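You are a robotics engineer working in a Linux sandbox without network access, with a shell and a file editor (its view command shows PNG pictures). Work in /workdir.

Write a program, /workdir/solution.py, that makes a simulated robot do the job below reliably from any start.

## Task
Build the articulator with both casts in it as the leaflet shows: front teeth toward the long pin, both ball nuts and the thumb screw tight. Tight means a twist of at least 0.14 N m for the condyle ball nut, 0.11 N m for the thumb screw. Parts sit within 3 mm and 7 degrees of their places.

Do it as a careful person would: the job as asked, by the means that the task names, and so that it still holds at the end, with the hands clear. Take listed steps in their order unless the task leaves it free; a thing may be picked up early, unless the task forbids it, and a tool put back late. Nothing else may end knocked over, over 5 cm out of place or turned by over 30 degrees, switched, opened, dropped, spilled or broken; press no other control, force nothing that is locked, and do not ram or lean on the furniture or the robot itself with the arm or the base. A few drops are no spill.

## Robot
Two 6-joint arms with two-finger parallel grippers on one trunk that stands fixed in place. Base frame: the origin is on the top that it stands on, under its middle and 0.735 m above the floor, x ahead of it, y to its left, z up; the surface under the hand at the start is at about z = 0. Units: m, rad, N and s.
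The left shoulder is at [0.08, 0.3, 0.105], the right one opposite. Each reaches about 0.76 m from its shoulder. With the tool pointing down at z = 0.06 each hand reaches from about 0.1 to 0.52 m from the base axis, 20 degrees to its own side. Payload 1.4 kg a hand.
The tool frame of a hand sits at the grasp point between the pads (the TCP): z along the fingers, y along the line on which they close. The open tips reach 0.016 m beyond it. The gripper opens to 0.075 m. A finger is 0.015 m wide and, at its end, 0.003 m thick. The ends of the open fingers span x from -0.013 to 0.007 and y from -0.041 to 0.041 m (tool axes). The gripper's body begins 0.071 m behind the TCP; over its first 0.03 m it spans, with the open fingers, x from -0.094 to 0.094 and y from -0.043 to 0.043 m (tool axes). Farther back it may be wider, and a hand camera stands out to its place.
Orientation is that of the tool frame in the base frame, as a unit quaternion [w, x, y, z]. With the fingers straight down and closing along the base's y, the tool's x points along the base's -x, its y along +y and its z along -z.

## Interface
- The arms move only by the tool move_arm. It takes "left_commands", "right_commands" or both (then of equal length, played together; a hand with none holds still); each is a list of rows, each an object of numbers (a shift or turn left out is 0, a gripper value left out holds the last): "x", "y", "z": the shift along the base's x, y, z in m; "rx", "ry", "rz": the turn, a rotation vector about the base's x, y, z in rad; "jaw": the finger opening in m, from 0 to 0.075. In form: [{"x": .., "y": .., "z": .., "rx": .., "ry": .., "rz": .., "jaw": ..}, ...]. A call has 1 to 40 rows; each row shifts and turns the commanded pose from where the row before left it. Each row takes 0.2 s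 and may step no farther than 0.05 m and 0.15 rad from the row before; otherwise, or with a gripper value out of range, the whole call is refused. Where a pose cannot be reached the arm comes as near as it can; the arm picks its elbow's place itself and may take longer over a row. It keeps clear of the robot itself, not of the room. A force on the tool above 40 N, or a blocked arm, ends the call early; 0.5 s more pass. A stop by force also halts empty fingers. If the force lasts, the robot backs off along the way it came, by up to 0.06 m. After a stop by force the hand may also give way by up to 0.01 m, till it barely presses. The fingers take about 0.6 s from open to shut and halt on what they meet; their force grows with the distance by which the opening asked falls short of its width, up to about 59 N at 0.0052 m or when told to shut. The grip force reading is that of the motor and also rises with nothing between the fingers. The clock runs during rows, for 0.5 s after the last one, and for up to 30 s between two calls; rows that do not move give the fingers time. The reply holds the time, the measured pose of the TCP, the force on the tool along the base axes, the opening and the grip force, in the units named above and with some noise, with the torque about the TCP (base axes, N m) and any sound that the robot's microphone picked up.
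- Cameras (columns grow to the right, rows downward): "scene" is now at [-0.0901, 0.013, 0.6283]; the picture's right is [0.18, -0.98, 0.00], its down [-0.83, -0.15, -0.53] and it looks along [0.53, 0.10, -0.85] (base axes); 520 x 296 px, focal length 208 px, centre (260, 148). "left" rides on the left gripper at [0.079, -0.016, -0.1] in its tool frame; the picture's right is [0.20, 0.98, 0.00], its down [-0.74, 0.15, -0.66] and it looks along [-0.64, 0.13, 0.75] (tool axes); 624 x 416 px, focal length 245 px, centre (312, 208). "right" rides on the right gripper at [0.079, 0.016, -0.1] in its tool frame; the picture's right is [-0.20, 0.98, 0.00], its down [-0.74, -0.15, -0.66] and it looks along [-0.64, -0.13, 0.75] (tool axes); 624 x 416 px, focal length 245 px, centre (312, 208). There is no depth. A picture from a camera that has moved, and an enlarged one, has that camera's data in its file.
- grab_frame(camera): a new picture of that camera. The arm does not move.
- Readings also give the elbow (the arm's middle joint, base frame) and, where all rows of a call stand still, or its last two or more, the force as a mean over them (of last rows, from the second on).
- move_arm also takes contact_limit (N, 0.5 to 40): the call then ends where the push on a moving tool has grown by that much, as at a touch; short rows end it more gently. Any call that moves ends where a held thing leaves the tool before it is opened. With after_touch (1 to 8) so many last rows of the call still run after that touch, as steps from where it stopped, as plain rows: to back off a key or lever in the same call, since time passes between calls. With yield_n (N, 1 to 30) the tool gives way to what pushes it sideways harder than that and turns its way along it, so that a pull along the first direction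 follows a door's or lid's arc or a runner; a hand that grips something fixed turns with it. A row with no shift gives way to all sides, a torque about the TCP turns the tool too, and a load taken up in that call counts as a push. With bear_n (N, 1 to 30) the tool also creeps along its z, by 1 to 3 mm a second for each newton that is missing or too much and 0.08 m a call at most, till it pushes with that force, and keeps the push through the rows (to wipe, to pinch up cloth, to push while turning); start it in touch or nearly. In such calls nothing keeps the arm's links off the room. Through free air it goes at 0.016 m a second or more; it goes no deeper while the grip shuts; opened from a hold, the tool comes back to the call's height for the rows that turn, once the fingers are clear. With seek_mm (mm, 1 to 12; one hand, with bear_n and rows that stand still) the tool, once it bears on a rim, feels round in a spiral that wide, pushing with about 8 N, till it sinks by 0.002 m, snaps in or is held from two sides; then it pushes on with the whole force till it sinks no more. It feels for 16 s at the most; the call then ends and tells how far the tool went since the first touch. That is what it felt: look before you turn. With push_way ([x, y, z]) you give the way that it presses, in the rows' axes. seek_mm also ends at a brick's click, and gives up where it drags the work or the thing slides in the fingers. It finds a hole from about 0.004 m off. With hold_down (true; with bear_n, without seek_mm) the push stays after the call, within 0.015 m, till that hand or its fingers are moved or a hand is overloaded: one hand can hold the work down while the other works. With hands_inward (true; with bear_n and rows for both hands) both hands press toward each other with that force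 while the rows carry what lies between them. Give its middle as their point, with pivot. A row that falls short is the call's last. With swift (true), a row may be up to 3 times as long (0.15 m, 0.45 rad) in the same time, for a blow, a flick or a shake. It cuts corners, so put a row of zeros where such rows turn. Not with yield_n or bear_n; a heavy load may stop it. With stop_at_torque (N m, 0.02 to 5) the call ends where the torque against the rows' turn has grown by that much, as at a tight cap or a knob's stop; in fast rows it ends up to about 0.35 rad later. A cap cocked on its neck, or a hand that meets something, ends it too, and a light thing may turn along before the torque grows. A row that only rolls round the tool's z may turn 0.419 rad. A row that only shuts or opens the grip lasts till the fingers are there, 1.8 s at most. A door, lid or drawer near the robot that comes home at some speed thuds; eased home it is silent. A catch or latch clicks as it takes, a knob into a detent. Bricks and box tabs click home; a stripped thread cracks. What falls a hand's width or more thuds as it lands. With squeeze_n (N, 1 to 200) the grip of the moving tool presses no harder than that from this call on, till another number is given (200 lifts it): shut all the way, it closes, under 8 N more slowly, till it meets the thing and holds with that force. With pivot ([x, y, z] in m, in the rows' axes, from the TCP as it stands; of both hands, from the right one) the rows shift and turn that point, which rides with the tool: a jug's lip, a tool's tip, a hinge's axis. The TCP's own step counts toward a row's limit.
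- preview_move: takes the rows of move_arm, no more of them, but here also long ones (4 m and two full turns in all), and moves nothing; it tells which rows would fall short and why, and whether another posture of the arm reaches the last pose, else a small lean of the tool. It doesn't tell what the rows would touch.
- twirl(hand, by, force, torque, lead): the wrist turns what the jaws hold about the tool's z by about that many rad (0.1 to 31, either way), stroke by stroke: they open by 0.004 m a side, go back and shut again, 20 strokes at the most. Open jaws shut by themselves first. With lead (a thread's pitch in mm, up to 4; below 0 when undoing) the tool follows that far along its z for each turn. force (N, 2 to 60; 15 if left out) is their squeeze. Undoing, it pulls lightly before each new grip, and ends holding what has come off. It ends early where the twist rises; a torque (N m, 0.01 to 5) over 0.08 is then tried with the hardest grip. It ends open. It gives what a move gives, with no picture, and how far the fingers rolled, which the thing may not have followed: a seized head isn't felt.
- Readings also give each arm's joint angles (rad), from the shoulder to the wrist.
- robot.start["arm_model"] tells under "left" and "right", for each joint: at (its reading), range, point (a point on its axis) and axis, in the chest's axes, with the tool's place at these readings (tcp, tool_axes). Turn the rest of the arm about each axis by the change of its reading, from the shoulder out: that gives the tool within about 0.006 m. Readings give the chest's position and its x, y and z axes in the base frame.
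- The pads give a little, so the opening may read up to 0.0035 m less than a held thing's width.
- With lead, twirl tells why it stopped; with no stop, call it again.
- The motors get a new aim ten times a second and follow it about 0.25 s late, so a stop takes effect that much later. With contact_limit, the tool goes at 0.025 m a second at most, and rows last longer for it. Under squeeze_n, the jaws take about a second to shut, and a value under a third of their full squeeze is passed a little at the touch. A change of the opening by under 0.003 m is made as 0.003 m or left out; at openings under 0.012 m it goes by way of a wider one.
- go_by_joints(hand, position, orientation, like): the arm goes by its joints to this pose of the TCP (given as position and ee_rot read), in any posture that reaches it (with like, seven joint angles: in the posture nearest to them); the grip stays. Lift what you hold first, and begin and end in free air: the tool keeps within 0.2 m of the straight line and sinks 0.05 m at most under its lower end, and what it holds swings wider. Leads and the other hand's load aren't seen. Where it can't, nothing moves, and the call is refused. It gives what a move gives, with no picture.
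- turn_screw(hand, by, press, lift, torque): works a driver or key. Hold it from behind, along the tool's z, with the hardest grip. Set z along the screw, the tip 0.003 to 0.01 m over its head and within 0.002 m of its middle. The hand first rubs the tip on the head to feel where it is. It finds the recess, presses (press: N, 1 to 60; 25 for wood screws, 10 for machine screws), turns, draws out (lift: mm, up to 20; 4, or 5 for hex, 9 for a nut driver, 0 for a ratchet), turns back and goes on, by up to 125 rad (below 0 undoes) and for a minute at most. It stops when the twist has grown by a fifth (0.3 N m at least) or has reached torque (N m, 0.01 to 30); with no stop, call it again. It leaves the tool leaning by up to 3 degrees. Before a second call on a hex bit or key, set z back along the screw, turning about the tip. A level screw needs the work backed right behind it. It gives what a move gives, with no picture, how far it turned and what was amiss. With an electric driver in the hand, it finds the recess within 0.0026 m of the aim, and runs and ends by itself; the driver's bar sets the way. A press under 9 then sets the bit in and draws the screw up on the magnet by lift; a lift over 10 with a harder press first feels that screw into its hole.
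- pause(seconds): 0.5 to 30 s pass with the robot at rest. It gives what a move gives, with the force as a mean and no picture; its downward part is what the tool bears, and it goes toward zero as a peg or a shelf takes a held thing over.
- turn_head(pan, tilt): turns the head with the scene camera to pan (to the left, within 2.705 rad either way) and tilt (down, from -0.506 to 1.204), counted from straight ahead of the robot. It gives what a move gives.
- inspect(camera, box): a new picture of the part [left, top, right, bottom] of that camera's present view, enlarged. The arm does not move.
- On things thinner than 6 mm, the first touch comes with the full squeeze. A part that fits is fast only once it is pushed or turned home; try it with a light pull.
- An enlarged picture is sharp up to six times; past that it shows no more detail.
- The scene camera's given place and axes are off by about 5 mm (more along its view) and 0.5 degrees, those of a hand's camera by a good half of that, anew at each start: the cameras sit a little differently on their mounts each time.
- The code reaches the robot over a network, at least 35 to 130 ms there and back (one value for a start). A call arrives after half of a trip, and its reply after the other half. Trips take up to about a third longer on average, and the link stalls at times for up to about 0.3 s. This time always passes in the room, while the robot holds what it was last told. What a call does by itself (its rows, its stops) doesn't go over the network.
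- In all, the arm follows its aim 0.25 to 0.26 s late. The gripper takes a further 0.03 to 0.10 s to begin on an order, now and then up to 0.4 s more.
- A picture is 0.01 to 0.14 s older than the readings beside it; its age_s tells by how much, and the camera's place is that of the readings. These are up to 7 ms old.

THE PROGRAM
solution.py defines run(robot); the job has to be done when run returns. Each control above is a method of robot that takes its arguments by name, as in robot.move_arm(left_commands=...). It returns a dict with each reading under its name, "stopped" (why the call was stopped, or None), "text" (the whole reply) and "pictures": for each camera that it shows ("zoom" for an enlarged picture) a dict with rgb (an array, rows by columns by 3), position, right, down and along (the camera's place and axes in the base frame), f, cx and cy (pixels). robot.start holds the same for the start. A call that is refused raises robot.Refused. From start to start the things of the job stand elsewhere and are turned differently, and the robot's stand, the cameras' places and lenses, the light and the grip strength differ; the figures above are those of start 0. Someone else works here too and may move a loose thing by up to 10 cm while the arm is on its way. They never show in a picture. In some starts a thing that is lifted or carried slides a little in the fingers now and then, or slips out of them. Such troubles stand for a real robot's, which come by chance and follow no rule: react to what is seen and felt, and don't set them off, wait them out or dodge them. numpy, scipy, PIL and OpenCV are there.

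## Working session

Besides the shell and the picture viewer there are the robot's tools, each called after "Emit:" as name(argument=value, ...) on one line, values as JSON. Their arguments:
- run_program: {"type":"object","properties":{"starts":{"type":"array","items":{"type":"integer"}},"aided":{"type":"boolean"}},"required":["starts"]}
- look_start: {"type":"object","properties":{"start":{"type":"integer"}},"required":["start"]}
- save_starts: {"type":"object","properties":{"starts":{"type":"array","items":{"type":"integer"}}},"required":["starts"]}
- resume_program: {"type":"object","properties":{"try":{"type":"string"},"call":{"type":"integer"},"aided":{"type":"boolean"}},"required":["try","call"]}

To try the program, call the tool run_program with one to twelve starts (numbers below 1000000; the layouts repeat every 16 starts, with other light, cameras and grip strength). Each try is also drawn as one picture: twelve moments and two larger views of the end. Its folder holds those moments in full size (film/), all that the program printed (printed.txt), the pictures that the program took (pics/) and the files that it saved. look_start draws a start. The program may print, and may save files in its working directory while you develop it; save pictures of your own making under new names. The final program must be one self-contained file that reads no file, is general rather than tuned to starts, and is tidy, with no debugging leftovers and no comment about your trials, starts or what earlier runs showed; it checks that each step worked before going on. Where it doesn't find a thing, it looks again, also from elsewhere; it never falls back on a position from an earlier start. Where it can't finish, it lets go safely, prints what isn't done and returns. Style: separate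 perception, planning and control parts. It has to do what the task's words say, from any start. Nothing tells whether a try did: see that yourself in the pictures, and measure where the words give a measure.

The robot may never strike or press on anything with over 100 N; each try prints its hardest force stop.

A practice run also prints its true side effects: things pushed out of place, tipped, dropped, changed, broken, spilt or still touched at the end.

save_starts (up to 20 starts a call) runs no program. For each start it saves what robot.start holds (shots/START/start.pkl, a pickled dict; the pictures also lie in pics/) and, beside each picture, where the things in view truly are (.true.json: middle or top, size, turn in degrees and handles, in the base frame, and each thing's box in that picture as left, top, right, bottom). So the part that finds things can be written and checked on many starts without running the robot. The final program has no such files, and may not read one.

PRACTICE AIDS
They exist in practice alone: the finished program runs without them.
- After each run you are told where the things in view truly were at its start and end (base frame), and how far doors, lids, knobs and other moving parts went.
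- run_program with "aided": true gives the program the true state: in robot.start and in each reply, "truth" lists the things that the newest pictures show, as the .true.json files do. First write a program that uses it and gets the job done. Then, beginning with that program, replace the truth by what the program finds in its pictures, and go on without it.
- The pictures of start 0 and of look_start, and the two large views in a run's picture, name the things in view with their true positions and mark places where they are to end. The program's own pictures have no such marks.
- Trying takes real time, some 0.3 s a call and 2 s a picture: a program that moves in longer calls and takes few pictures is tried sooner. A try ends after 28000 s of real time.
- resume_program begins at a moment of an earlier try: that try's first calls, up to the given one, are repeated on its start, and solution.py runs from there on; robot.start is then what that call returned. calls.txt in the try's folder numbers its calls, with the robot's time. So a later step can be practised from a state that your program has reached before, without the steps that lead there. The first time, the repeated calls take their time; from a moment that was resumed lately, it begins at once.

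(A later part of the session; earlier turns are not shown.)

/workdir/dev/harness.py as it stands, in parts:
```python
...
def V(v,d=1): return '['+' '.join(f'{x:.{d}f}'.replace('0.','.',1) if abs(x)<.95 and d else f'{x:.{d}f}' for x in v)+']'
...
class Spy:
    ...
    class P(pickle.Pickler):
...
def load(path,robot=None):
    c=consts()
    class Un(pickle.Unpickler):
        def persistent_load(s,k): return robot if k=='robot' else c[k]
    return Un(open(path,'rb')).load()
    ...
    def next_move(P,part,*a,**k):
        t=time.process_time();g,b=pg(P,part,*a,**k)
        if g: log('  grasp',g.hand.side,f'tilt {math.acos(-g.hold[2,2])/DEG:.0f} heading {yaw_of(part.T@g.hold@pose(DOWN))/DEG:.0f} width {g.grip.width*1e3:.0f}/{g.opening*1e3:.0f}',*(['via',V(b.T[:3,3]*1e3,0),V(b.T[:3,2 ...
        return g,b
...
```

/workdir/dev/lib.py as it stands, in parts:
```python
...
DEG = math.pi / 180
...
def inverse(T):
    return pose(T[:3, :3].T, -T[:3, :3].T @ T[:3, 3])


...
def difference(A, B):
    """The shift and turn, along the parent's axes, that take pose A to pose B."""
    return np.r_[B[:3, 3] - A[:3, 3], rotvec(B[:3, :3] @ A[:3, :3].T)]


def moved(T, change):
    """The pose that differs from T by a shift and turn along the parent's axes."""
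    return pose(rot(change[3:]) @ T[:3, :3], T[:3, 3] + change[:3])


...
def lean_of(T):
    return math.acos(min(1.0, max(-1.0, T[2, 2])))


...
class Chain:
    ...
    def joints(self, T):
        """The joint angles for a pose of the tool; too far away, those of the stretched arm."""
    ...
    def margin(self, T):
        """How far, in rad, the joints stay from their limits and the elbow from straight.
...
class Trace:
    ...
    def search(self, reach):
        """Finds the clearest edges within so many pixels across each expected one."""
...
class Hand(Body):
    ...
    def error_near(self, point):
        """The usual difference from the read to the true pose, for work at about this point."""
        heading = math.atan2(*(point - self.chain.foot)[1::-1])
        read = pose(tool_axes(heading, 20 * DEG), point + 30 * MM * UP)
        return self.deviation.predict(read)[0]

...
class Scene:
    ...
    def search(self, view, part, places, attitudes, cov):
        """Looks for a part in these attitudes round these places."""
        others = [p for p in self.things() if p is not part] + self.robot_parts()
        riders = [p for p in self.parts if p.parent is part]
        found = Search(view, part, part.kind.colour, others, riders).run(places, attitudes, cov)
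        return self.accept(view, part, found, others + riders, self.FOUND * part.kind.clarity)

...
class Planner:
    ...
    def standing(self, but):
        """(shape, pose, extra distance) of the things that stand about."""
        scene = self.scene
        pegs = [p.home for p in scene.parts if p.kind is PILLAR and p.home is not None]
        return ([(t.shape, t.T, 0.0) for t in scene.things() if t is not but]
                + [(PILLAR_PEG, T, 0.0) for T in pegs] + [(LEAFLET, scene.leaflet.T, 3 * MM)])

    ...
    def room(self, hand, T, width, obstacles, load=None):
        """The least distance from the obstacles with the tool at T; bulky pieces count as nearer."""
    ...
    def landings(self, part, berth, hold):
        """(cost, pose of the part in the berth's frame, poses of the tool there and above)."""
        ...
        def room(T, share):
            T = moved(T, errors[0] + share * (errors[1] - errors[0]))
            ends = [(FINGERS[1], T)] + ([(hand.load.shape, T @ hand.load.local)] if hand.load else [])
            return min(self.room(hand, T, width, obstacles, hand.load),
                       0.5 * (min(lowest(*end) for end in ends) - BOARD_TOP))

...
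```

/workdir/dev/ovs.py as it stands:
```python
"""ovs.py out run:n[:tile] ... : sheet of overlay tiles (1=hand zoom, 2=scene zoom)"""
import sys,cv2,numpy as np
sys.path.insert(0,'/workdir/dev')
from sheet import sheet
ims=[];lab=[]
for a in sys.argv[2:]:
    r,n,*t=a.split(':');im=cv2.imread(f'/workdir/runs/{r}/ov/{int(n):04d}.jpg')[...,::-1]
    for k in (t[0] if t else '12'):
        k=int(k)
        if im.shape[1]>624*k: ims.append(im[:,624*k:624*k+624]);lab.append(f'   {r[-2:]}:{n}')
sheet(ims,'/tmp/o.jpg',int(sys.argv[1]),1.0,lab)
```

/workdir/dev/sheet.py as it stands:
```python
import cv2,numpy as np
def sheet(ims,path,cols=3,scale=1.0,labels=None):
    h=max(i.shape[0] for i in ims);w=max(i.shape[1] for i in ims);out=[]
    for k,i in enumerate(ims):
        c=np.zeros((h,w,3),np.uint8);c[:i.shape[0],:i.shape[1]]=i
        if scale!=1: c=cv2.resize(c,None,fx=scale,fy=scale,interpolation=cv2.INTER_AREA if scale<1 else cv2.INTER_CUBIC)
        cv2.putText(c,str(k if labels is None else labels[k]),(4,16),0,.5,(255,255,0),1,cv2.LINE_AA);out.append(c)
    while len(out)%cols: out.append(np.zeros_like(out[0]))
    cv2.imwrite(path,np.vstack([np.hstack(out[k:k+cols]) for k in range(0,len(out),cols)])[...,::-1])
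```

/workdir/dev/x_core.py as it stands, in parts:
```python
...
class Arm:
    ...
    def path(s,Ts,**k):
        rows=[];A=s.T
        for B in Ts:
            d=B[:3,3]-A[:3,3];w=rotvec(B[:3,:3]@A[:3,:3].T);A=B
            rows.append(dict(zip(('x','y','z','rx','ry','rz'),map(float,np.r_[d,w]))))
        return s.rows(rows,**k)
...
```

```bash
cd /workdir/dev; export OMP_NUM_THREADS=1 OPENBLAS_NUM_THREADS=1; cat t_lie.py; cat > /tmp/t1.py <<'E'
import sys;sys.path.insert(0,'/workdir/dev')
from harness import *
for n0,n in((483,502),(536,550)):
    J,_,(p,*_)=load(f'/workdir/runs/022_start48/ck/{n0:04d}.pkl');P=J.planner
    g,b=P.next_move(p,[]);h=g.hand
    print('plan',V(b.T[:3,3]*1e3),g.cost,'part axis',p.T[:3,2].round(2).tolist())
    err=h.error_near(b.T[:3,3])
    for c,T,poses in P.landings(p,b,g.hold):
        m=min(h.chain.margin(moved(X,-err)) for X in poses)
        if m>-.1: print('  ',round(c,2),round(lean_of(T)/DEG),round(m,2),'tilt',round(math.acos(-poses[0][2,2])/DEG),V(h.chain.joints(poses[0]),2),P.room(h,poses[0],.03,P.standing(p)))
    J,_,_=load(f'/workdir/runs/022_start48/ck/{n:04d}.pkl');P=J.planner;h=J.scene.hands[0];p=h.load
    print('held',V(difference(inverse(g.hold),p.local)*U))
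    err=h.error_near(b.T[:3,3])
    for c,T,poses in P.landings(p,b,inverse(p.local)):
        m=min(h.chain.margin(moved(X,-err)) for X in poses)
        if m>-.1: print('  ',round(c,2),round(lean_of(T)/DEG),round(m,2),'tilt',round(math.acos(-poses[0][2,2])/DEG),V(h.chain.joints(poses[0]),2),P.room(h,poses[0],.03,P.standing(p)))
E
python3 /tmp/t1.py
```

```text
from harness import *
import glob
run=sys.argv[1];rng=np.random.default_rng(int(run[-2:]))
L=[l.split() for l in open(f'/workdir/runs/{run}/log.txt') if 'checkpoint pick' in l]
for name in sys.argv[2:]:
    n=[int(l[0]) for l in L if l[-1]==name][0]
    J,_,(p,_)=load(f'/workdir/runs/{run}/ck/{n:04d}.pkl');p.home=upright(p.T);mid=p.middle*[1,1,0]+8*MM*UP;out=[]
    t=time.time();J.planner.next_move(p,[]);out.append(f'plain {time.time()-t:.0f}s')
    for a in np.arange(0,360,60)+rng.uniform(0,60):
        tip=rng.choice([t for t in p.kind.tips if t]or[0])
        for k in range(50):
            p.local=p.kind.lying(tip,a*DEG,mid+rng.uniform(-1,1,3)*[1,1,0]*(.04+.002*k)+(0 if tip else p.shape.low[2])*UP)
            if min(gap(p.shape,p.T,s,T,.02) for s,T,_ in J.planner.standing(p))>6*MM: break
        t=time.time()
        try:
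            g,b=J.planner.next_move(p,[]);r='NONE' if not g else g.hand.side[0]+('seat' if b is None else 'up' if stands(b.T) else 'lie')
        except Unfinished: r='NONE'
        out.append(f'{tip/DEG:.0f}/{a:.0f}:{r} {time.time()-t:.0f}s')
    print(run[-2:],name,V(mid*1e3,0),*out,sep='; ',flush=True)
plan [388.3 305.3 8.0] 2.64230715666977 part axis [-0.95, -0.32, 0.01]
   0.84 12 0.26 tilt 43 [-.46 .20 2.37 .42 .73 -1.79] -0.0340408239494645
   1.68 24 0.19 tilt 31 [-.38 .13 2.30 .57 .52 -1.86] -0.020804855978025723
   0.84 12 0.61 tilt 43 [-.47 .38 2.12 .74 .74 -1.43] -0.033575961229715685
   1.68 24 0.51 tilt 31 [-.39 .28 2.10 .77 .54 -1.54] -0.017788969263453757
   0.84 12 0.41 tilt 43 [-.44 .55 1.86 1.03 .69 -1.13] -0.03463245868635778
   1.68 24 0.45 tilt 31 [-.38 .43 1.89 0.98 .51 -1.25] -0.0175389221324715
   0.84 12 0.16 tilt 43 [-.39 .71 1.60 1.28 .62 -.87] -0.03327361405597807
   1.68 24 0.26 tilt 31 [-.34 .57 1.68 1.16 .46 -1.01] -0.017779838368021977
   0.84 12 -0.06 tilt 43 [-.33 .86 1.35 1.50 .52 -.67] -0.023174437110352244
   1.68 24 0.1 tilt 31 [-.29 .70 1.48 1.33 .40 -.78] -0.01491469961070915
   1.68 24 -0.05 tilt 31 [-.23 .81 1.29 1.48 .32 -.59] -0.0062342593079010526
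   1.68 24 -0.04 tilt 31 [.27 .80 1.31 1.47 -.33 .60] 0.011019864187619854
   0.84 12 -0.03 tilt 43 [.37 .85 1.37 1.48 -.53 .68] -0.01394866406303194
   1.68 24 0.12 tilt 31 [.33 .69 1.50 1.32 -.40 .80] 0.011019864187619854
   0.84 12 0.19 tilt 43 [.43 .70 1.62 1.26 -.62 .90] -0.01394866406303194
   1.68 24 0.29 tilt 31 [.38 .56 1.70 1.15 -.47 1.03] 0.011019864187619851
   0.84 12 0.44 tilt 43 [.48 .54 1.88 1.00 -.70 1.15] -0.013948664063031947
   1.68 24 0.47 tilt 31 [.41 .42 1.91 0.96 -.52 1.28] 0.011019864187619854
   0.84 12 0.58 tilt 43 [.50 .36 2.14 .71 -.74 1.46] -0.013948664063031947
   1.68 24 0.48 tilt 31 [.42 .27 2.12 .76 -.54 1.57] 0.0009923189752841007
   0.84 12 0.22 tilt 43 [.49 .18 2.39 .39 -.73 1.83] -0.021809558331802963
   1.68 24 0.16 tilt 31 [.41 .12 2.31 .55 -.51 1.89] -0.002273694981271927
held [1.2 .2 -.7 -.1 .2 -.0]
   0.84 12 0.26 tilt 42 [-.46 .20 2.37 .42 .73 -1.79] -0.03457438480836161
   1.68 24 0.2 tilt 30 [-.38 .13 2.30 .57 .51 -1.85] -0.02172546668389441
   0.84 12 0.61 tilt 42 [-.47 .38 2.12 .74 .74 -1.43] -0.03383500348051458
   1.68 24 0.51 tilt 30 [-.39 .29 2.10 .77 .53 -1.54] -0.018249136028437512
   0.84 12 0.41 tilt 42 [-.44 .55 1.86 1.03 .69 -1.13] -0.034857064148035674
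   1.68 24 0.45 tilt 30 [-.38 .43 1.89 0.97 .51 -1.25] -0.017632974225352826
   0.84 12 0.16 tilt 42 [-.39 .71 1.60 1.27 .61 -.87] -0.0330957822571712
   1.68 24 0.27 tilt 30 [-.34 .57 1.68 1.16 .46 -1.01] -0.01815680875672576
   0.84 12 -0.06 tilt 42 [-.33 .86 1.35 1.49 .51 -.67] -0.02331078808149507
   1.68 24 0.1 tilt 30 [-.29 .70 1.48 1.33 .39 -.79] -0.015610856742991033
   1.68 24 -0.05 tilt 30 [-.23 .81 1.29 1.47 .31 -.59] -0.006261643141463895
   1.68 24 -0.03 tilt 30 [.27 .80 1.31 1.46 -.32 .61] 0.010110438210451513
   0.84 12 -0.03 tilt 42 [.37 .85 1.37 1.47 -.53 .69] -0.01497054504394692
   1.68 24 0.12 tilt 30 [.33 .69 1.50 1.31 -.40 .81] 0.010110438210451513
   0.84 12 0.19 tilt 42 [.43 .70 1.63 1.25 -.62 .90] -0.01497054504394692
   1.68 24 0.29 tilt 30 [.38 .56 1.71 1.14 -.47 1.03] 0.01011043821045152
   0.84 12 0.44 tilt 42 [.48 .54 1.88 1.00 -.70 1.15] -0.01497054504394692
   1.68 24 0.48 tilt 30 [.41 .42 1.91 0.95 -.51 1.28] 0.010110438210451534
   0.84 12 0.57 tilt 42 [.50 .37 2.14 .70 -.74 1.47] -0.01497054504394692
   1.68 24 0.48 tilt 30 [.43 .27 2.12 .75 -.53 1.57] 0.0006769108060548463
   0.84 12 0.22 tilt 42 [.49 .19 2.40 .39 -.72 1.83] -0.022309319950254005
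   1.68 24 0.16 tilt 30 [.41 .12 2.32 .55 -.51 1.89] -0.002724031335614263
plan [380.4 381.2 8.0] 2.9021078179265114 part axis [-0.62, 0.78, 0.01]
   1.02 0 0.25 tilt 65 [.48 -.13 2.85 -.63 -.52 -.27] -0.04852905387460713
   1.0 12 0.45 tilt 53 [.42 -.17 2.66 -.20 -.41 -.33] -0.01902676990450521
   0.84 12 0.1 tilt 77 [.54 .15 2.99 -1.28 -.62 -.17] -0.0756364650091906
   1.68 24 0.65 tilt 41 [.36 -.10 2.45 .14 -.29 -.36] 0.012484966590292437
   1.02 0 0.19 tilt 65 [.31 -.17 2.91 -.72 -.14 -.06] -0.04852905387460713
   1.0 12 0.4 tilt 53 [.29 -.21 2.71 -.27 -.11 -.08] -0.0190267699045052
   0.84 12 0.03 tilt 77 [.33 .15 3.06 -1.40 -.16 -.04] -0.0756364650091906
   1.68 24 0.62 tilt 41 [.28 -.13 2.49 .08 -.08 -.09] 0.012484966590292437
   1.02 0 0.21 tilt 65 [.13 -.16 2.90 -.70 .27 .13] -0.04852905387460713
   1.0 12 0.41 tilt 53 [.16 -.20 2.70 -.26 .21 .16] -0.0190267699045052
   0.84 12 0.04 tilt 77 [.09 .15 3.05 -1.38 .32 .08] -0.0756364650091906
   1.68 24 0.62 tilt 41 [.19 -.13 2.48 .09 .15 .18] 0.011013686590460623
   1.02 0 0.29 tilt 65 [-.03 -.10 2.81 -.57 .63 .36] -0.04852905387460713
   1.0 12 0.48 tilt 53 [.04 -.14 2.63 -.15 .50 .43] -0.0190267699045052
   0.84 12 0.14 tilt 77 [-.09 .15 2.95 -1.21 .75 .22] -0.0756364650091906
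   1.68 24 0.68 tilt 41 [.11 -.08 2.43 .17 .36 .45] -0.0005459605650134603
   1.02 0 0.46 tilt 65 [-.13 -.01 2.64 -.28 .92 .67] -0.04852905387460713
   1.0 12 0.61 tilt 53 [-.04 -.04 2.49 .07 .72 .74] -0.0190267699045052
   0.84 12 0.31 tilt 77 [-.20 .16 2.78 -.85 1.09 .47] -0.0756364650091906
   1.68 24 0.78 tilt 41 [.05 -.01 2.33 .32 .53 .76] -0.01574806511119654
   1.02 0 0.44 tilt 65 [-.18 .15 2.38 .24 1.09 1.15] -0.04852905387460713
   1.0 12 0.66 tilt 53 [-.09 .10 2.30 .40 .87 1.13] -0.0190267699045052
   0.84 12 0.23 tilt 77 [-.24 .23 2.47 -.02 1.31 1.10] -0.0756364650091906
   1.68 24 0.86 tilt 41 [.01 .10 2.20 .54 .65 1.09] -0.006392254530714801
   1.68 24 0.04 tilt 89 [-.29 .50 2.66 -1.27 1.49 .32] -0.09761130328242745
   1.02 0 0.3 tilt 65 [-.18 .38 2.05 .88 1.12 1.76] -0.04852905387460713
   1.0 12 0.49 tilt 53 [-.10 .28 2.06 .80 .92 1.57] -0.01902676990450521
   0.84 12 -0.04 tilt 77 [-.24 .56 1.96 1.16 1.30 2.12] -0.0756364650091906
   1.68 24 0.61 tilt 41 [-.00 .22 2.04 .80 .70 1.44] -0.01587295265975613
   1.0 12 0.09 tilt 53 [-.09 .46 1.82 1.18 .88 1.97] -0.0190267699045052
   1.68 24 0.27 tilt 41 [-.00 .36 1.86 1.06 .70 1.78] -0.013226226308052213
   1.68 24 -0.04 tilt 41 [.02 .48 1.69 1.29 .64 2.09] 0.010188462930399784
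   1.0 12 -0.08 tilt 53 [.57 .57 1.66 1.39 -.82 -2.19] -0.01902676990450521
   1.68 24 0.1 tilt 41 [.49 .44 1.75 1.22 -.66 -1.99] 0.012484966590292423
   1.02 0 0.04 tilt 65 [.67 .54 1.83 1.24 -1.07 -2.10] -0.04852905387460713
   1.0 12 0.26 tilt 53 [.59 .40 1.90 1.06 -.90 -1.84] -0.0190267699045052
   1.68 24 0.42 tilt 41 [.50 .31 1.92 0.98 -.71 -1.67] 0.012484966590292437
   1.02 0 0.44 tilt 65 [.68 .30 2.16 .67 -1.13 -1.56] -0.04852905387460713
   1.0 12 0.66 tilt 53 [.60 .22 2.14 .67 -.91 -1.42] -0.0190267699045052
   0.84 12 0.24 tilt 77 [.74 .44 2.12 .83 -1.33 -1.82] -0.0756364650091906
   1.68 24 0.72 tilt 41 [.50 .18 2.09 .71 -.69 -1.32] 0.012484966590292447
   1.02 0 0.53 tilt 65 [.66 .08 2.48 .04 -1.05 -0.97] -0.04852905387460713
   1.0 12 0.73 tilt 53 [.57 .05 2.37 .28 -.83 -1.00] -0.0190267699045052
   0.84 12 0.32 tilt 77 [.73 .19 2.60 -.37 -1.26 -.82] -0.0756364650091906
   1.68 24 0.85 tilt 41 [.47 .06 2.25 .46 -.62 -0.98] 0.012484966590292437
   1.68 24 0.16 tilt 89 [.78 .56 2.73 -1.57 -1.40 -.14] -0.09761130328242743
   1.02 0 0.39 tilt 65 [.60 -.04 2.71 -.40 -.83 -.55] -0.04852905387460713
   1.0 12 0.56 tilt 53 [.51 -.08 2.54 -.02 -.66 -.63] -0.0190267699045052
   0.84 12 0.24 tilt 77 [.67 .15 2.85 -1.00 -0.99 -.37] -0.0756364650091906
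   1.68 24 0.73 tilt 41 [.43 -.04 2.37 .26 -.48 -.65] 0.012484966590292437
held [.9 .4 -.5 -.4 .7 .6]
   0.72 0 0.25 tilt 65 [.49 -.11 2.85 -.66 -.53 -.26] -0.05009460764788105
   0.84 12 0.44 tilt 53 [.43 -.16 2.66 -.21 -.42 -.33] -0.02058623718188741
   0.84 12 0.09 tilt 77 [.54 .17 2.99 -1.31 -.63 -.15] -0.07627141570775559
   1.68 24 0.65 tilt 41 [.37 -.10 2.46 .13 -.31 -.36] 0.011033818633542022
   0.72 0 0.18 tilt 65 [.32 -.16 2.92 -.75 -.15 -.05] -0.05009460764788105
   0.84 12 0.39 tilt 53 [.30 -.21 2.72 -.29 -.12 -.07] -0.020586237181887398
   0.84 12 0.02 tilt 77 [.33 .17 3.06 -1.44 -.17 -.03] -0.07627141570775559
   1.68 24 0.61 tilt 41 [.28 -.14 2.50 .06 -.09 -.09] 0.011033818633542022
   0.72 0 0.19 tilt 65 [.13 -.15 2.91 -.73 .26 .14] -0.05009460764788105
   0.84 12 0.39 tilt 53 [.17 -.20 2.71 -.28 .20 .17] -0.020586237181887398
   0.84 12 0.04 tilt 77 [.10 .17 3.05 -1.41 .31 .09] -0.07627141570775561
   1.68 24 0.61 tilt 41 [.20 -.13 2.49 .07 .14 .18] 0.0101101825284232
   0.72 0 0.28 tilt 65 [-.03 -.10 2.82 -.61 .63 .36] -0.05009460764788105
   0.84 12 0.46 tilt 53 [.05 -.15 2.64 -.18 .49 .43] -0.02058623718188741
   0.84 12 0.13 tilt 77 [-.09 .17 2.96 -1.25 .75 .22] -0.07627141570775559
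   1.68 24 0.66 tilt 41 [.12 -.09 2.44 .15 .35 .45] -0.00025445555405975966
   0.72 0 0.44 tilt 65 [-.13 -.01 2.66 -.32 .92 .66] -0.05009460764788105
   0.84 12 0.6 tilt 53 [-.04 -.05 2.51 .04 .73 .74] -0.02058623718188741
   0.84 12 0.3 tilt 77 [-.20 .17 2.79 -.89 1.09 .46] -0.07627141570775559
   1.68 24 0.76 tilt 41 [.05 -.02 2.35 .30 .53 .75] -0.01604473058303414
   0.72 0 0.44 tilt 65 [-.18 .14 2.40 .21 1.10 1.15] -0.05009460764788105
   0.84 12 0.65 tilt 53 [-.09 .09 2.31 .37 .88 1.13] -0.020586237181887398
   0.84 12 0.22 tilt 77 [-.25 .23 2.48 -.06 1.32 1.08] -0.07627141570775559
   1.68 24 0.87 tilt 41 [.01 .09 2.21 .52 .66 1.09] -0.006653899663587512
   1.68 24 0.04 tilt 89 [-.29 .56 2.67 -1.49 1.50 .18] -0.09790283927410409
   0.72 0 0.3 tilt 65 [-.18 .38 2.06 .87 1.13 1.76] -0.05009460764788105
   0.84 12 0.48 tilt 53 [-.10 .27 2.07 .78 .93 1.57] -0.02058623718188741
   0.84 12 -0.07 tilt 77 [-.24 .57 1.96 1.17 1.31 2.15] -0.07627141570775559
   1.68 24 0.61 tilt 41 [-.01 .21 2.05 .78 .71 1.44] -0.017004964195320837
   0.84 12 0.08 tilt 53 [-.09 .46 1.83 1.17 .89 1.98] -0.020586237181887398
   1.68 24 0.26 tilt 41 [-.00 .35 1.87 1.05 .71 1.79] -0.014923413520993922
   1.68 24 -0.05 tilt 41 [.01 .48 1.70 1.29 .65 2.10] 0.009002426567152451
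   0.84 12 -0.09 tilt 53 [.57 .58 1.65 1.41 -.82 -2.19] -0.020586237181887398
   1.68 24 0.1 tilt 41 [.49 .45 1.73 1.24 -.67 -1.99] 0.011033818633542039
   0.72 0 0.03 tilt 65 [.67 .55 1.82 1.26 -1.08 -2.11] -0.05009460764788105
   0.84 12 0.25 tilt 53 [.59 .41 1.88 1.08 -.91 -1.85] -0.020586237181887398
   1.68 24 0.41 tilt 41 [.50 .32 1.91 0.99 -.72 -1.68] 0.011033818633542039
   0.72 0 0.43 tilt 65 [.68 .31 2.15 .69 -1.14 -1.57] -0.05009460764788105
   0.84 12 0.64 tilt 53 [.60 .23 2.13 .68 -.93 -1.43] -0.0205862371818874
   0.84 12 0.23 tilt 77 [.74 .46 2.10 .86 -1.34 -1.84] -0.07627141570775559
   1.68 24 0.7 tilt 41 [.50 .19 2.08 .72 -.71 -1.33] 0.011033818633542022
   0.72 0 0.51 tilt 65 [.66 .09 2.48 .04 -1.06 -0.96] -0.05009460764788105
   0.84 12 0.72 tilt 53 [.58 .06 2.36 .28 -.85 -0.99] -0.02058623718188741
   0.84 12 0.31 tilt 77 [.73 .19 2.60 -.40 -1.27 -.79] -0.07627141570775559
   1.68 24 0.86 tilt 41 [.48 .07 2.24 .47 -.64 -0.98] 0.011033818633542022
   1.68 24 0.15 tilt 89 [.78 .60 2.73 -1.67 -1.41 -.06] -0.09790283927410406
   0.72 0 0.39 tilt 65 [.60 -.03 2.71 -.42 -.85 -.54] -0.05009460764788105
   0.84 12 0.55 tilt 53 [.52 -.07 2.54 -.03 -.67 -.62] -0.020586237181887398
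   0.84 12 0.24 tilt 77 [.67 .17 2.85 -1.03 -1.00 -.35] -0.07627141570775559
   1.68 24 0.73 tilt 41 [.43 -.03 2.37 .26 -.50 -.65] 0.011033818633542039
```

```bash
cd /workdir; grep -l crack runs/*/log.txt; grep -h -o "heard: .*" runs/022*/log.txt | sort | uniq -c; awk '$1>=227 && $1<=500' runs/022_start62/log.txt | grep -E "look|squeeze|==|catch" | cut -d' ' -f1,3- | sed 's/  */ /g' | cut -c1-120; python3 dev/ovs.py 3 022_start62:467:1 $(ls runs/022_start62/ov | awk -F. '$1>=300 && $1<=380 {printf "022_start62:%d:1 ", $1}' | cut -d' ' -f1-2)
```

```text
      4 heard: thud
227 look l 3 0.97 [-.3 -.9 -.0] base [1.0 -1.0 -.0]
227 == after place ball nut [.9 -.2 5.6 -.5 -.7 .0]
227 == checkpoint tighten ball nut
231 look l 3 0.96 [.0 .9 -.1] 
236 look l 3 0.95 [-.3 .6 -.1] 
242 look l 3 0.97 [-.7 -1.0 -.7] 
247 look l 3 0.91 [-1.4 1.1 -1.1] 
251 m squeeze=14.0 l=2 [-.0 .2 1.5 .0 -.2 .0] F [0 -0 0] T 0.02 w 18.9 16 
255 m squeeze=14.0 l=2 [-1.3 -1.3 -1.6 .1 .4 -.2] F [2 -1 0] T -0.04 w 19.2 16 
259 m squeeze=14.0 l=2 [-1.5 -1.6 -.9 -.1 .2 -.2] F [0 -0 0] T -0.05 w 18.9 14 
263 m squeeze=14.0 l=2 [-1.5 -1.4 -1.2 .0 .3 -.2] F [0 -1 -0] T 0.03 w 19.2 11 
269 look l 3 0.96 [.2 -.6 -.4] base [.7 -1.3 .3]
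270 m squeeze=14.0 l=2 [-.5 -.2 -3.5 -.0 .2 -.0] F [1 -1 1] T 0.03 w 19.2 15 
274 m squeeze=14.0 l=2 [-.1 -1.0 -2.7 .0 .2 -.2] F [-1 0 -0] T 0.0 w 18.9 14 
278 m squeeze=14.0 l=2 [-.4 -1.2 -2.5 -.1 .2 -.1] F [1 -1 0] T 0.0 w 19.2 16 
282 m squeeze=14.0 l=2 [.2 -.9 -2.1 .0 .2 -.2] F [-0 0 0] T 0.0 w 19.2 14 
288 look l 3 0.95 [-.1 -.9 .3] base [.7 -1.7 .2]
289 m squeeze=14.0 l=2 [-.4 -.9 -2.8 -.0 .1 -.1] F [2 -1 1] T -0.01 w 18.9 13 
293 m squeeze=14.0 l=2 [-.0 -1.0 -2.5 .1 .2 -.2] F [-1 0 -0] T -0.06 w 19.2 16 
297 m squeeze=14.0 l=2 [-.0 -.8 -3.9 .1 .3 -.1] F [1 -1 0] T -0.02 w 19.2 16 
301 m squeeze=14.0 l=2 [-.7 -1.9 -3.4 .0 .3 -.1] F [-0 0 0] T -0.02 w 18.9 13 
307 look l 3 0.96 [.1 -.0 -.1] base [.7 -1.9 .2]
308 m squeeze=14.0 l=2 [.6 -.5 -3.6 -.1 .1 .0] F [-0 0 0] T -0.04 w 19.2 15 
312 m squeeze=14.0 l=2 [-.4 -1.5 -3.6 .1 .2 -.2] F [2 -1 1] T -0.02 w 19.2 14 
318 look l 3 0.95 [.4 -.2 .1] base [.7 -1.9 .2]
319 m squeeze=200.0 l=2 [.7 -.1 -2.8 .1 .2 -.5] F [1 -1 0] T -0.02 w 18.5 58 
336 look l 3 0.96 [-.1 .4 -.3] base [.9 -2.0 .2]
337 m squeeze=200.0 l=2 [1.0 -.2 -2.9 -.1 -.2 -.4] F [-0 0 0] T -0.04 w 18.9 58 
354 look l 3 0.96 [.0 .5 -.0] base [.8 -2.1 .2]
355 m squeeze=200.0 l=2 [1.4 -.0 -2.9 -.0 -.6 -.2] F [3 -2 2] T -0.05 w 18.1 58 
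372 look l 3 0.96 [2.7 1.5 .1] base [.6 -1.9 .1]
373 m squeeze=200.0 l=2 [15.1 7.2 -3.8 1.1 -3.1 .8] F [3 1 2] T -0.02 w 0.0 43 
390 look l 3 0.95 [1.8 .9 -.2] base [.4 -2.1 -.3]
391 m squeeze=200.0 l=2 [15.1 7.2 -3.9 .9 -3.1 .9] F [4 1 2] T -0.03 w 0.0 45 
408 look l 3 0.95 [1.6 .7 .1] base [.2 -2.3 -.7]
409 m squeeze=200.0 l=2 [16.8 5.0 -4.6 1.1 -3.2 .4] F [5 0 2] T 0.0 w 0.0 45 
426 look l 3 0.96 [.9 .6 -.3] base [.0 -2.3 -1.1]
427 m squeeze=200.0 l=2 [17.2 6.2 -5.3 1.3 -3.6 .8] F [4 1 1] T 0.0 w 0.0 45 
444 look l 3 0.95 [.6 .5 -.1] base [.3 -2.2 -1.5]
445 m squeeze=200.0 l=2 [16.9 7.1 -5.1 .7 -3.1 1.0] F [3 1 2] T -0.03 w 0.0 44 
462 look l 3 0.93 [.2 .3 -.4] base [-.3 -2.7 -2.3]
467 look l 3 0.93 [-3.3 -1.6 -.2] base [-.4 -2.9 -2.3]
467 == checkpoint recover 
469 == checkpoint tighten ball nut
473 look l 3 0.94 [-.4 .1 -.3] base [.0 -2.5 -2.3]
478 look l 3 0.96 [-.5 -.1 -.2] base [.1 -2.2 -2.4]
485 look l 3 0.94 [-.3 -.7 -.6] base [.5 -2.1 -2.4]
491 look l 3 0.94 [-1.1 -.4 -.5] base [-.4 -2.3 -2.4]
493 m squeeze=200.0 l=2 [.4 -.2 .5 -.1 -.1 .1] F [-1 0 -0] T -0.02 w 18.5 58 
```

View /tmp/o.jpg

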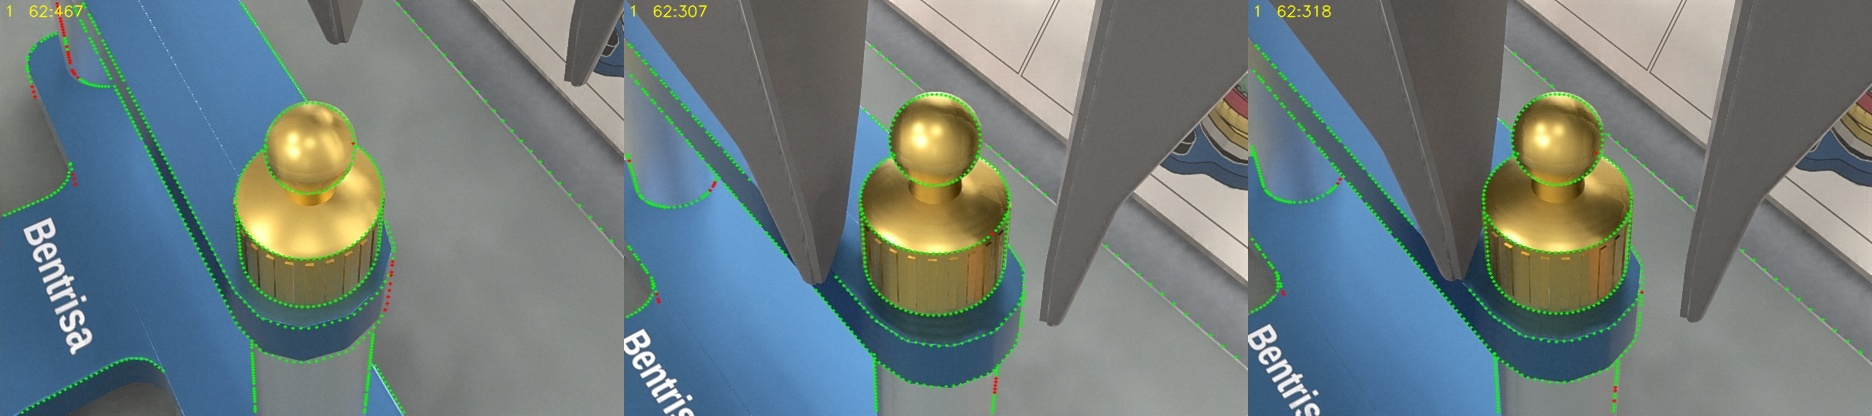

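```bash
cd /workdir; awk '$1>=337 && $1<=375' runs/022_start62/log.txt | cut -d' ' -f1,3- | sed 's/  */ /g' | cut -c1-120; python3 dev/ovs.py 3 022_start62:354:1 022_start62:372:12; for r in runs/022_* runs/019_*; do echo -n "$r: "; grep "squeeze=200" $r/log.txt | sed 's/.*\] T.* w //' | awk '{printf "%s ", $1}'; echo; done
```

```text
337 m squeeze=200.0 l=2 [1.0 -.2 -2.9 -.1 -.2 -.4] F [-0 0 0] T -0.04 w 18.9 58 
338 m l=4 [.9 -.2 -2.9 -.3 -.2 .9] F [-2 0 0] T 0.03 w 18.9 58 
339 m l=4 [1.0 -.8 -2.8 -.1 .0 .8] F [-3 1 0] T 0.05 w 18.9 58 
340 m l=4 [1.0 -.7 -2.8 -.2 -.5 1.1] F [-3 1 0] T 0.02 w 18.9 58 
341 m l=4 [1.1 -.7 -2.7 -.1 -.4 .8] F [-5 1 -0] T 0.02 w 18.9 58 
342 m l=4 [1.1 -.8 -2.5 -.2 -.5 .9] F [-5 2 0] T 0.06 w 18.9 58 
343 m l=4 [1.1 -.9 -2.4 -.2 -.7 1.0] F [0 -1 1] T 0.04 w 18.9 58 
344 m l=4 [1.2 -.9 -2.3 -.3 -.6 1.1] F [-2 0 0] T 0.05 w 18.9 58 
345 m l=4 [1.5 -.7 -2.4 -.3 -.7 1.2] F [4 -2 3] T 0.04 w 18.9 58 
346 m l=4 [1.3 -1.1 -2.4 -.3 -.7 1.1] F [2 -1 1] T 0.05 w 18.9 58 
347 m l=4 [1.5 -1.0 -2.4 -.2 -.4 1.2] F [-2 0 -0] T 0.06 w 18.9 58 
348 m l=4 [1.2 -1.2 -2.4 -.1 -.3 .9] F [4 -2 2] T 0.06 w 18.9 58 
349 m l=4 [1.3 -1.0 -2.6 -.1 -.4 1.0] F [2 -1 1] T 0.05 w 18.9 58 
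350 m l=1 [1.2 -1.1 -2.5 -.4 -.5 .6] F [3 -2 2] T 0.04 w 30.7 0 
351 m l=16 [2.7 -.9 -2.5 -.1 -.9 -.3] F [5 -1 2] T -0.05 w 30.7 0 
354 look l 3 0.96 [.0 .5 -.0] base [.8 -2.1 .2]
355 m squeeze=200.0 l=2 [1.4 -.0 -2.9 -.0 -.6 -.2] F [3 -2 2] T -0.05 w 18.1 58 
356 m l=4 [1.4 .1 -2.6 -.0 -.5 .6] F [-5 1 -0] T 0.03 w 18.1 58 
357 m l=4 [1.0 -.6 -2.2 -.2 -.5 .8] F [-1 0 1] T -0.01 w 18.1 57 
358 m l=4 [1.1 -.9 -2.1 -.2 -.6 1.0] F [-5 1 0] T 0.04 w 18.1 58 
359 m l=4 [1.3 -.5 -2.0 -.5 -.8 .9] F [-0 -0 1] T 0.0 w 18.1 58 
360 m l=4 [1.1 -1.0 -1.7 -.5 -.6 .6] F [-2 0 1] T 0.02 w 18.1 58 
361 m l=4 [1.5 -.8 -1.8 -.4 -.8 1.0] F [-5 2 0] T 0.11 w 18.1 58 
362 m l=4 [1.2 -1.2 -1.9 -.3 -.5 .7] F [-3 1 1] T 0.04 w 18.1 58 
363 m l=4 [1.3 -1.1 -2.1 -.4 -.8 .6] F [-2 1 1] T 0.0 w 18.1 58 
364 m l=4 [1.4 -1.0 -2.1 -.4 -.7 .8] F [-1 -0 1] T 0.02 w 18.1 58 
365 m l=4 [1.3 -1.3 -2.1 -.4 -.8 1.0] F [0 1 1] T 0.09 w 18.1 58 
366 m l=4 [1.0 -1.2 -2.2 -.3 -.5 .7] F [2 -1 2] T 0.05 w 18.1 58 
367 m l=4 [1.3 -.9 -2.1 -.3 -.2 1.1] F [-0 -0 0] T 0.04 w 18.1 58 
368 m l=1 [1.1 -.7 -2.5 -.3 -.2 .6] F [2 -1 1] T 0.06 w 31.1 0 
369 m l=16 [24.2 8.4 -4.4 1.4 -5.5 .5] F [6 -1 2] T -0.11 w 31.1 0 
372 look l 3 0.96 [2.7 1.5 .1] base [.6 -1.9 .1]
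373 m squeeze=200.0 l=2 [15.1 7.2 -3.8 1.1 -3.1 .8] F [3 1 2] T -0.02 w 0.0 43 
374 m l=4 [17.3 7.2 -3.9 .9 -4.1 1.7] F [0 2 -1] T 0.06 w 0.0 43 
375 m l=4 [17.2 5.4 -3.4 .6 -4.0 1.7] F [-2 3 -2] T 0.02 w 0.0 43 
runs/022_start48: 18.7 18.2 
runs/022_start49: 18.6 18.7 18.4 18.6 18.7 18.3 18.7 23.1 23.1 23.2 
runs/022_start50: 18.9 18.3 18.6 18.3 18.9 18.6 18.6 18.9 23.7 23.7 23.4 
runs/022_start51: 18.4 18.7 18.7 18.4 18.7 18.7 18.7 18.7 18.4 23.4 23.8 23.8 23.8 
runs/022_start52: 18.5 19.1 18.5 18.7 19.1 18.7 18.4 18.7 18.5 18.5 
runs/022_start54: 18.7 18.7 18.4 18.7 18.7 18.4 18.7 18.7 18.4 23.4 23.4 23.0 
runs/022_start56: 18.8 18.4 18.6 18.8 18.4 18.6 23.4 23.4 23.8 
runs/022_start57: 18.3 18.5 18.9 18.3 18.6 18.9 18.6 18.7 23.0 23.0 22.7 22.7 
runs/022_start59: 18.6 18.7 18.9 18.6 18.7 18.6 18.6 18.9 18.6 18.6 18.9 23.8 23.8 23.8 
runs/022_start60: 18.2 18.5 18.8 18.2 18.5 18.8 18.5 18.2 24.1 23.8 23.8 
runs/022_start61: 18.8 18.8 18.3 18.8 18.3 18.2 18.5 18.9 18.3 18.6 23.2 23.2 23.2 
runs/022_start62: 18.5 18.9 18.1 0.0 0.0 0.0 0.0 0.0 18.5 18.9 18.5 18.9 18.9 18.5 18.9 18.9 23.7 23.3 23.7 
runs/019_start33: 18.6 18.8 18.6 18.6 18.8 23.2 23.2 22.6 
runs/019_start34: 18.4 18.7 18.3 18.4 18.4 18.7 
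runs/019_start36: 18.6 18.6 18.9 18.6 18.9 18.6 23.9 23.6 23.9 
runs/019_start37: 18.8 18.5 19.0 18.8 18.5 18.5 23.2 23.2 23.2 
runs/019_start39: 18.9 18.1 18.9 18.5 18.5 18.9 18.5 23.3 23.3 22.9 
runs/019_start42: 18.8 18.3 18.8 18.6 18.3 23.8 23.8 23.8 
runs/019_start43: 18.9 18.9 18.5 18.7 18.9 18.5 18.5 
runs/019_start47: 18.3 18.3 18.9 18.6 18.6 18.9 22.8 23.1 23.1 
```

View /tmp/o.jpg

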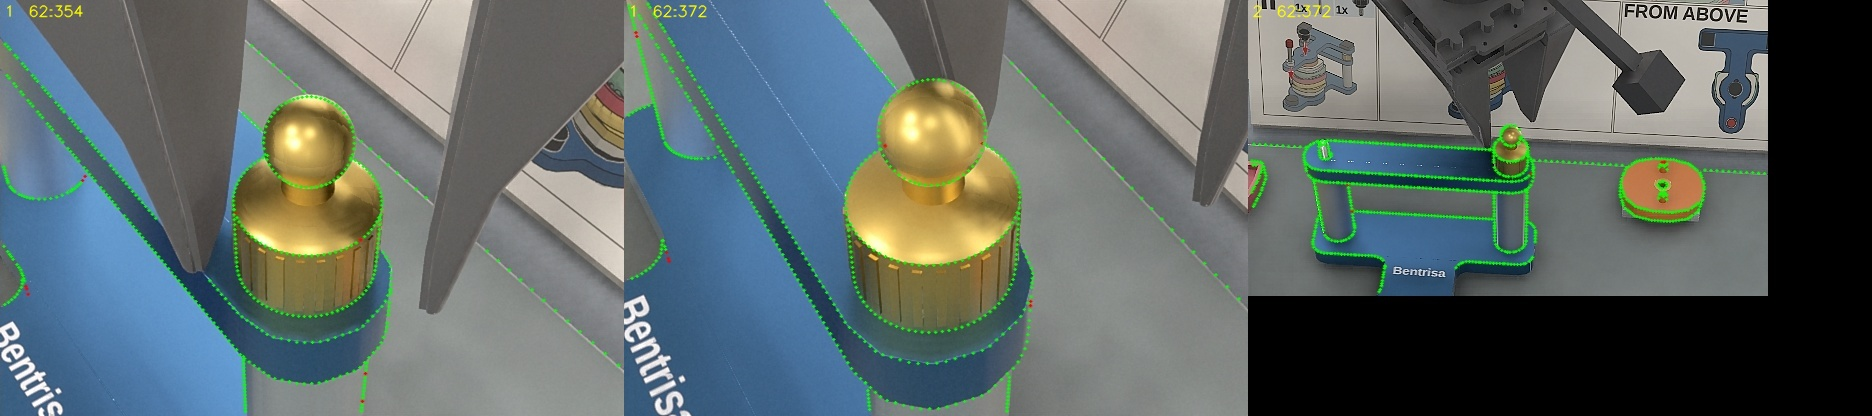

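```bash
cd /workdir; python3 - <<'E'
import glob,re
for f in sorted(glob.glob('runs/022_*/log.txt')):
    cur=None;out=[]
    for l in open(f):
        if 'checkpoint tighten' in l: cur=[];out.append(cur)
        elif 'checkpoint' in l: cur=None
        elif cur is not None and 'squeeze' in l: cur.append([float(x) for x in re.search(r'\[(.*?)\]',l).group(1).split()])
    print(f[14:16],' | '.join(' '.join(f'{c[2]:.0f}' for c in o[::2])+f' xy{max((c[0]**2+c[1]**2)**.5 for c in o):.1f}' for o in out))
E
```

```text
48 0 -1 -0 1 -0 1 -0 0 -1 1 xy1.6
49 -0 2 -0 2 1 0 -0 -1 -1 -1 xy1.6 | 1 0 -1 -1 -1 -1 -1 -2 -2 -2 xy2.6 | 0 -0 -1 -1 0 0 -0 1 3 1 xy1.3
50 -0 0 -2 -1 1 -0 0 1 3 3 xy1.7 | 1 1 -0 -0 1 -1 0 1 1 1 xy1.1 | -3 1 -2 1 -1 -1 -1 2 1 2 xy2.6
51 0 -1 -0 1 1 2 2 3 3 1 xy1.7 | -0 0 0 0 1 1 1 2 1 2 xy1.0 | -0 0 1 1 0 -1 -2 -2 -4 -4 xy1.3
52 0 1 -1 -1 0 -0 -0 -1 -0 1 xy1.7 | -0 0 1 1 1 -0 1 -0 1 0 xy1.3
54 1 -1 -0 -0 -1 -2 -1 -3 -3 -2 xy1.7 | 0 -1 -1 -1 -1 -0 -0 0 1 2 xy1.5 | 0 -0 0 -0 0 0 -0 0 1 1 xy2.2
56 0 1 -0 2 1 1 3 5 5 7 xy2.7 | 0 -1 -1 -1 -2 -2 -0 -2 -2 -2 xy2.6 | 0 -1 -0 -1 -0 -1 0 1 1 0 xy1.7
57 0 0 1 -2 1 1 -1 1 2 2 xy2.0 | 0 1 1 0 2 -0 1 1 -0 0 xy1.8 | -1 2 -1 1 2 3 4 5 4 6 xy1.9
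59 -0 -1 0 -1 -0 -2 -2 -2 -1 -1 xy1.6 | 0 -1 -0 0 0 2 1 3 4 6 xy1.2 | 0 -2 -1 -2 -2 -1 -2 -1 -2 -1 xy1.1
60 0 2 2 0 2 1 2 2 -0 2 xy1.4 | 0 -1 -1 -1 0 -0 1 -0 0 -0 xy1.5 | 0 -0 0 1 1 2 1 0 -1 -2 xy2.4
61 2 0 -2 -1 -2 -1 -1 -1 -2 -1 xy1.7 | 0 -1 1 -1 -1 -2 -1 -2 -2 -1 xy1.1 | -0 0 -1 0 -0 -0 1 0 -0 0 xy1.5
62 2 -1 -4 -2 -3 -4 -4 -3 -3 -4 -5 xy18.3 | 0 xy0.4 | -0 -0 -1 0 0 -0 -1 -0 0 1 xy2.3 | -0 -0 1 0 -0 -0 -0 -1 0 0 xy2.1
```

```bash
cd /workdir; grep -h "after place incisal pin\|final incisal pin" runs/022_*/log.txt | cut -d' ' -f3- | paste - - ; python3 - <<'E'
import glob,re,collections
d=collections.defaultdict(list)
for f in sorted(glob.glob('runs/022_*/log.txt')):
    last=None
    for l in open(f):
        if 'confirm' in l: last=l
        if 'after place' in l:
            m=re.search(r'confirm (.*) ([\d.]+)/',last);d[m.group(1)].append(m.group(2)[1:])
for k,v in d.items(): print(k,' '.join(sorted(v)))
E
python3 dev/ovs.py 3 022_start57:$((10#$(ls runs/022_start57/ov | tail -1 | cut -d. -f1))):012
```

```text
final incisal pin [-71.8 -56.4 70.5 .9 1.0 .0]	== after place incisal pin [-.7 .9 .8 .8 .4 .0]
final incisal pin [-.3 .3 1.0 .8 -.0 .0]	== after place incisal pin [1.3 1.0 .6 .6 -1.2 .0]
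final incisal pin [1.3 .3 1.0 .1 -1.0 .0]	== after place incisal pin [1.2 -1.3 .9 -1.0 -.5 .0]
final incisal pin [.9 -.7 -.5 -.9 -.5 .0]	== after place incisal pin [-.6 .1 1.2 -.1 .3 .0]
final incisal pin [-.1 -.3 .8 -.2 .1 .0]	== after place incisal pin [.4 1.3 .9 1.1 -.6 .0]
final incisal pin [1.2 1.4 .4 .2 -.2 .0]	== after place incisal pin [.1 .7 .9 .7 -.4 .0]
final incisal pin [.2 .4 .2 .1 -.4 .0]	== after place incisal pin [.8 -.8 .9 -.5 -.9 .0]
final incisal pin [1.1 -2.7 .5 -.6 -.4 .0]	== after place incisal pin [.4 -.6 1.0 -.7 -.6 .0]
final incisal pin [1.4 -.4 -.1 -1.0 -.2 .0]	== after place incisal pin [-.3 -.2 .7 .2 -.3 .0]
final incisal pin [-.1 -1.4 -.3 .0 -.5 .0]	== after place incisal pin [.5 .0 1.1 .4 -.7 .0]
final incisal pin [.8 -1.0 1.1 .2 -.5 .0]	== after place incisal pin [-.0 .2 1.2 .0 -.4 .0]
final incisal pin [1.4 -1.5 .9 -.7 -1.0 .0]	
pillar .00 .90 .94 .96 .97 .97 .98 .98 .98 .98 .98 .98 .98 .98 .98 .99 .99 .99 .99 .99 .99 .99 .99 .99
cross bar .00 .00 .00 .00 .98 .98 .99 .99 .99 .99 .99 .99
ball nut .00 .95 .97 .97 .97 .98 .98 .98 .98 .98 .98 .98 .98 .98 .98 .99 .99 .99 .99 .99 .99 .99 .99
incisal table .00 .97 .98 .98 .98 .98 .98 .98 .99 .99 .99
lower plate .96 .96 .97 .97 .97 .97 .97 .97 .97 .97 .98
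lower cast .89 .90 .90 .91 .92 .92 .92 .93 .93 .93 .93
upper cast .91 .94 .94 .95 .96 .96 .96 .96 .96 .97 .97
upper plate .95 .96 .97 .97 .97 .98 .98 .98 .98 .99 .99
upper arm .97 .97 .97 .97 .97 .97 .98 .98 .98 .98 .98
incisal pin .91 .94 .94 .95 .95 .96 .96 .96 .96 .97 .98
thumb screw .96 .97 .97 .97 .97 .97 .98 .98 .98 .99
wax bite .90 .93 .94 .96 .96 .97 .97 .97 .97 .99
```

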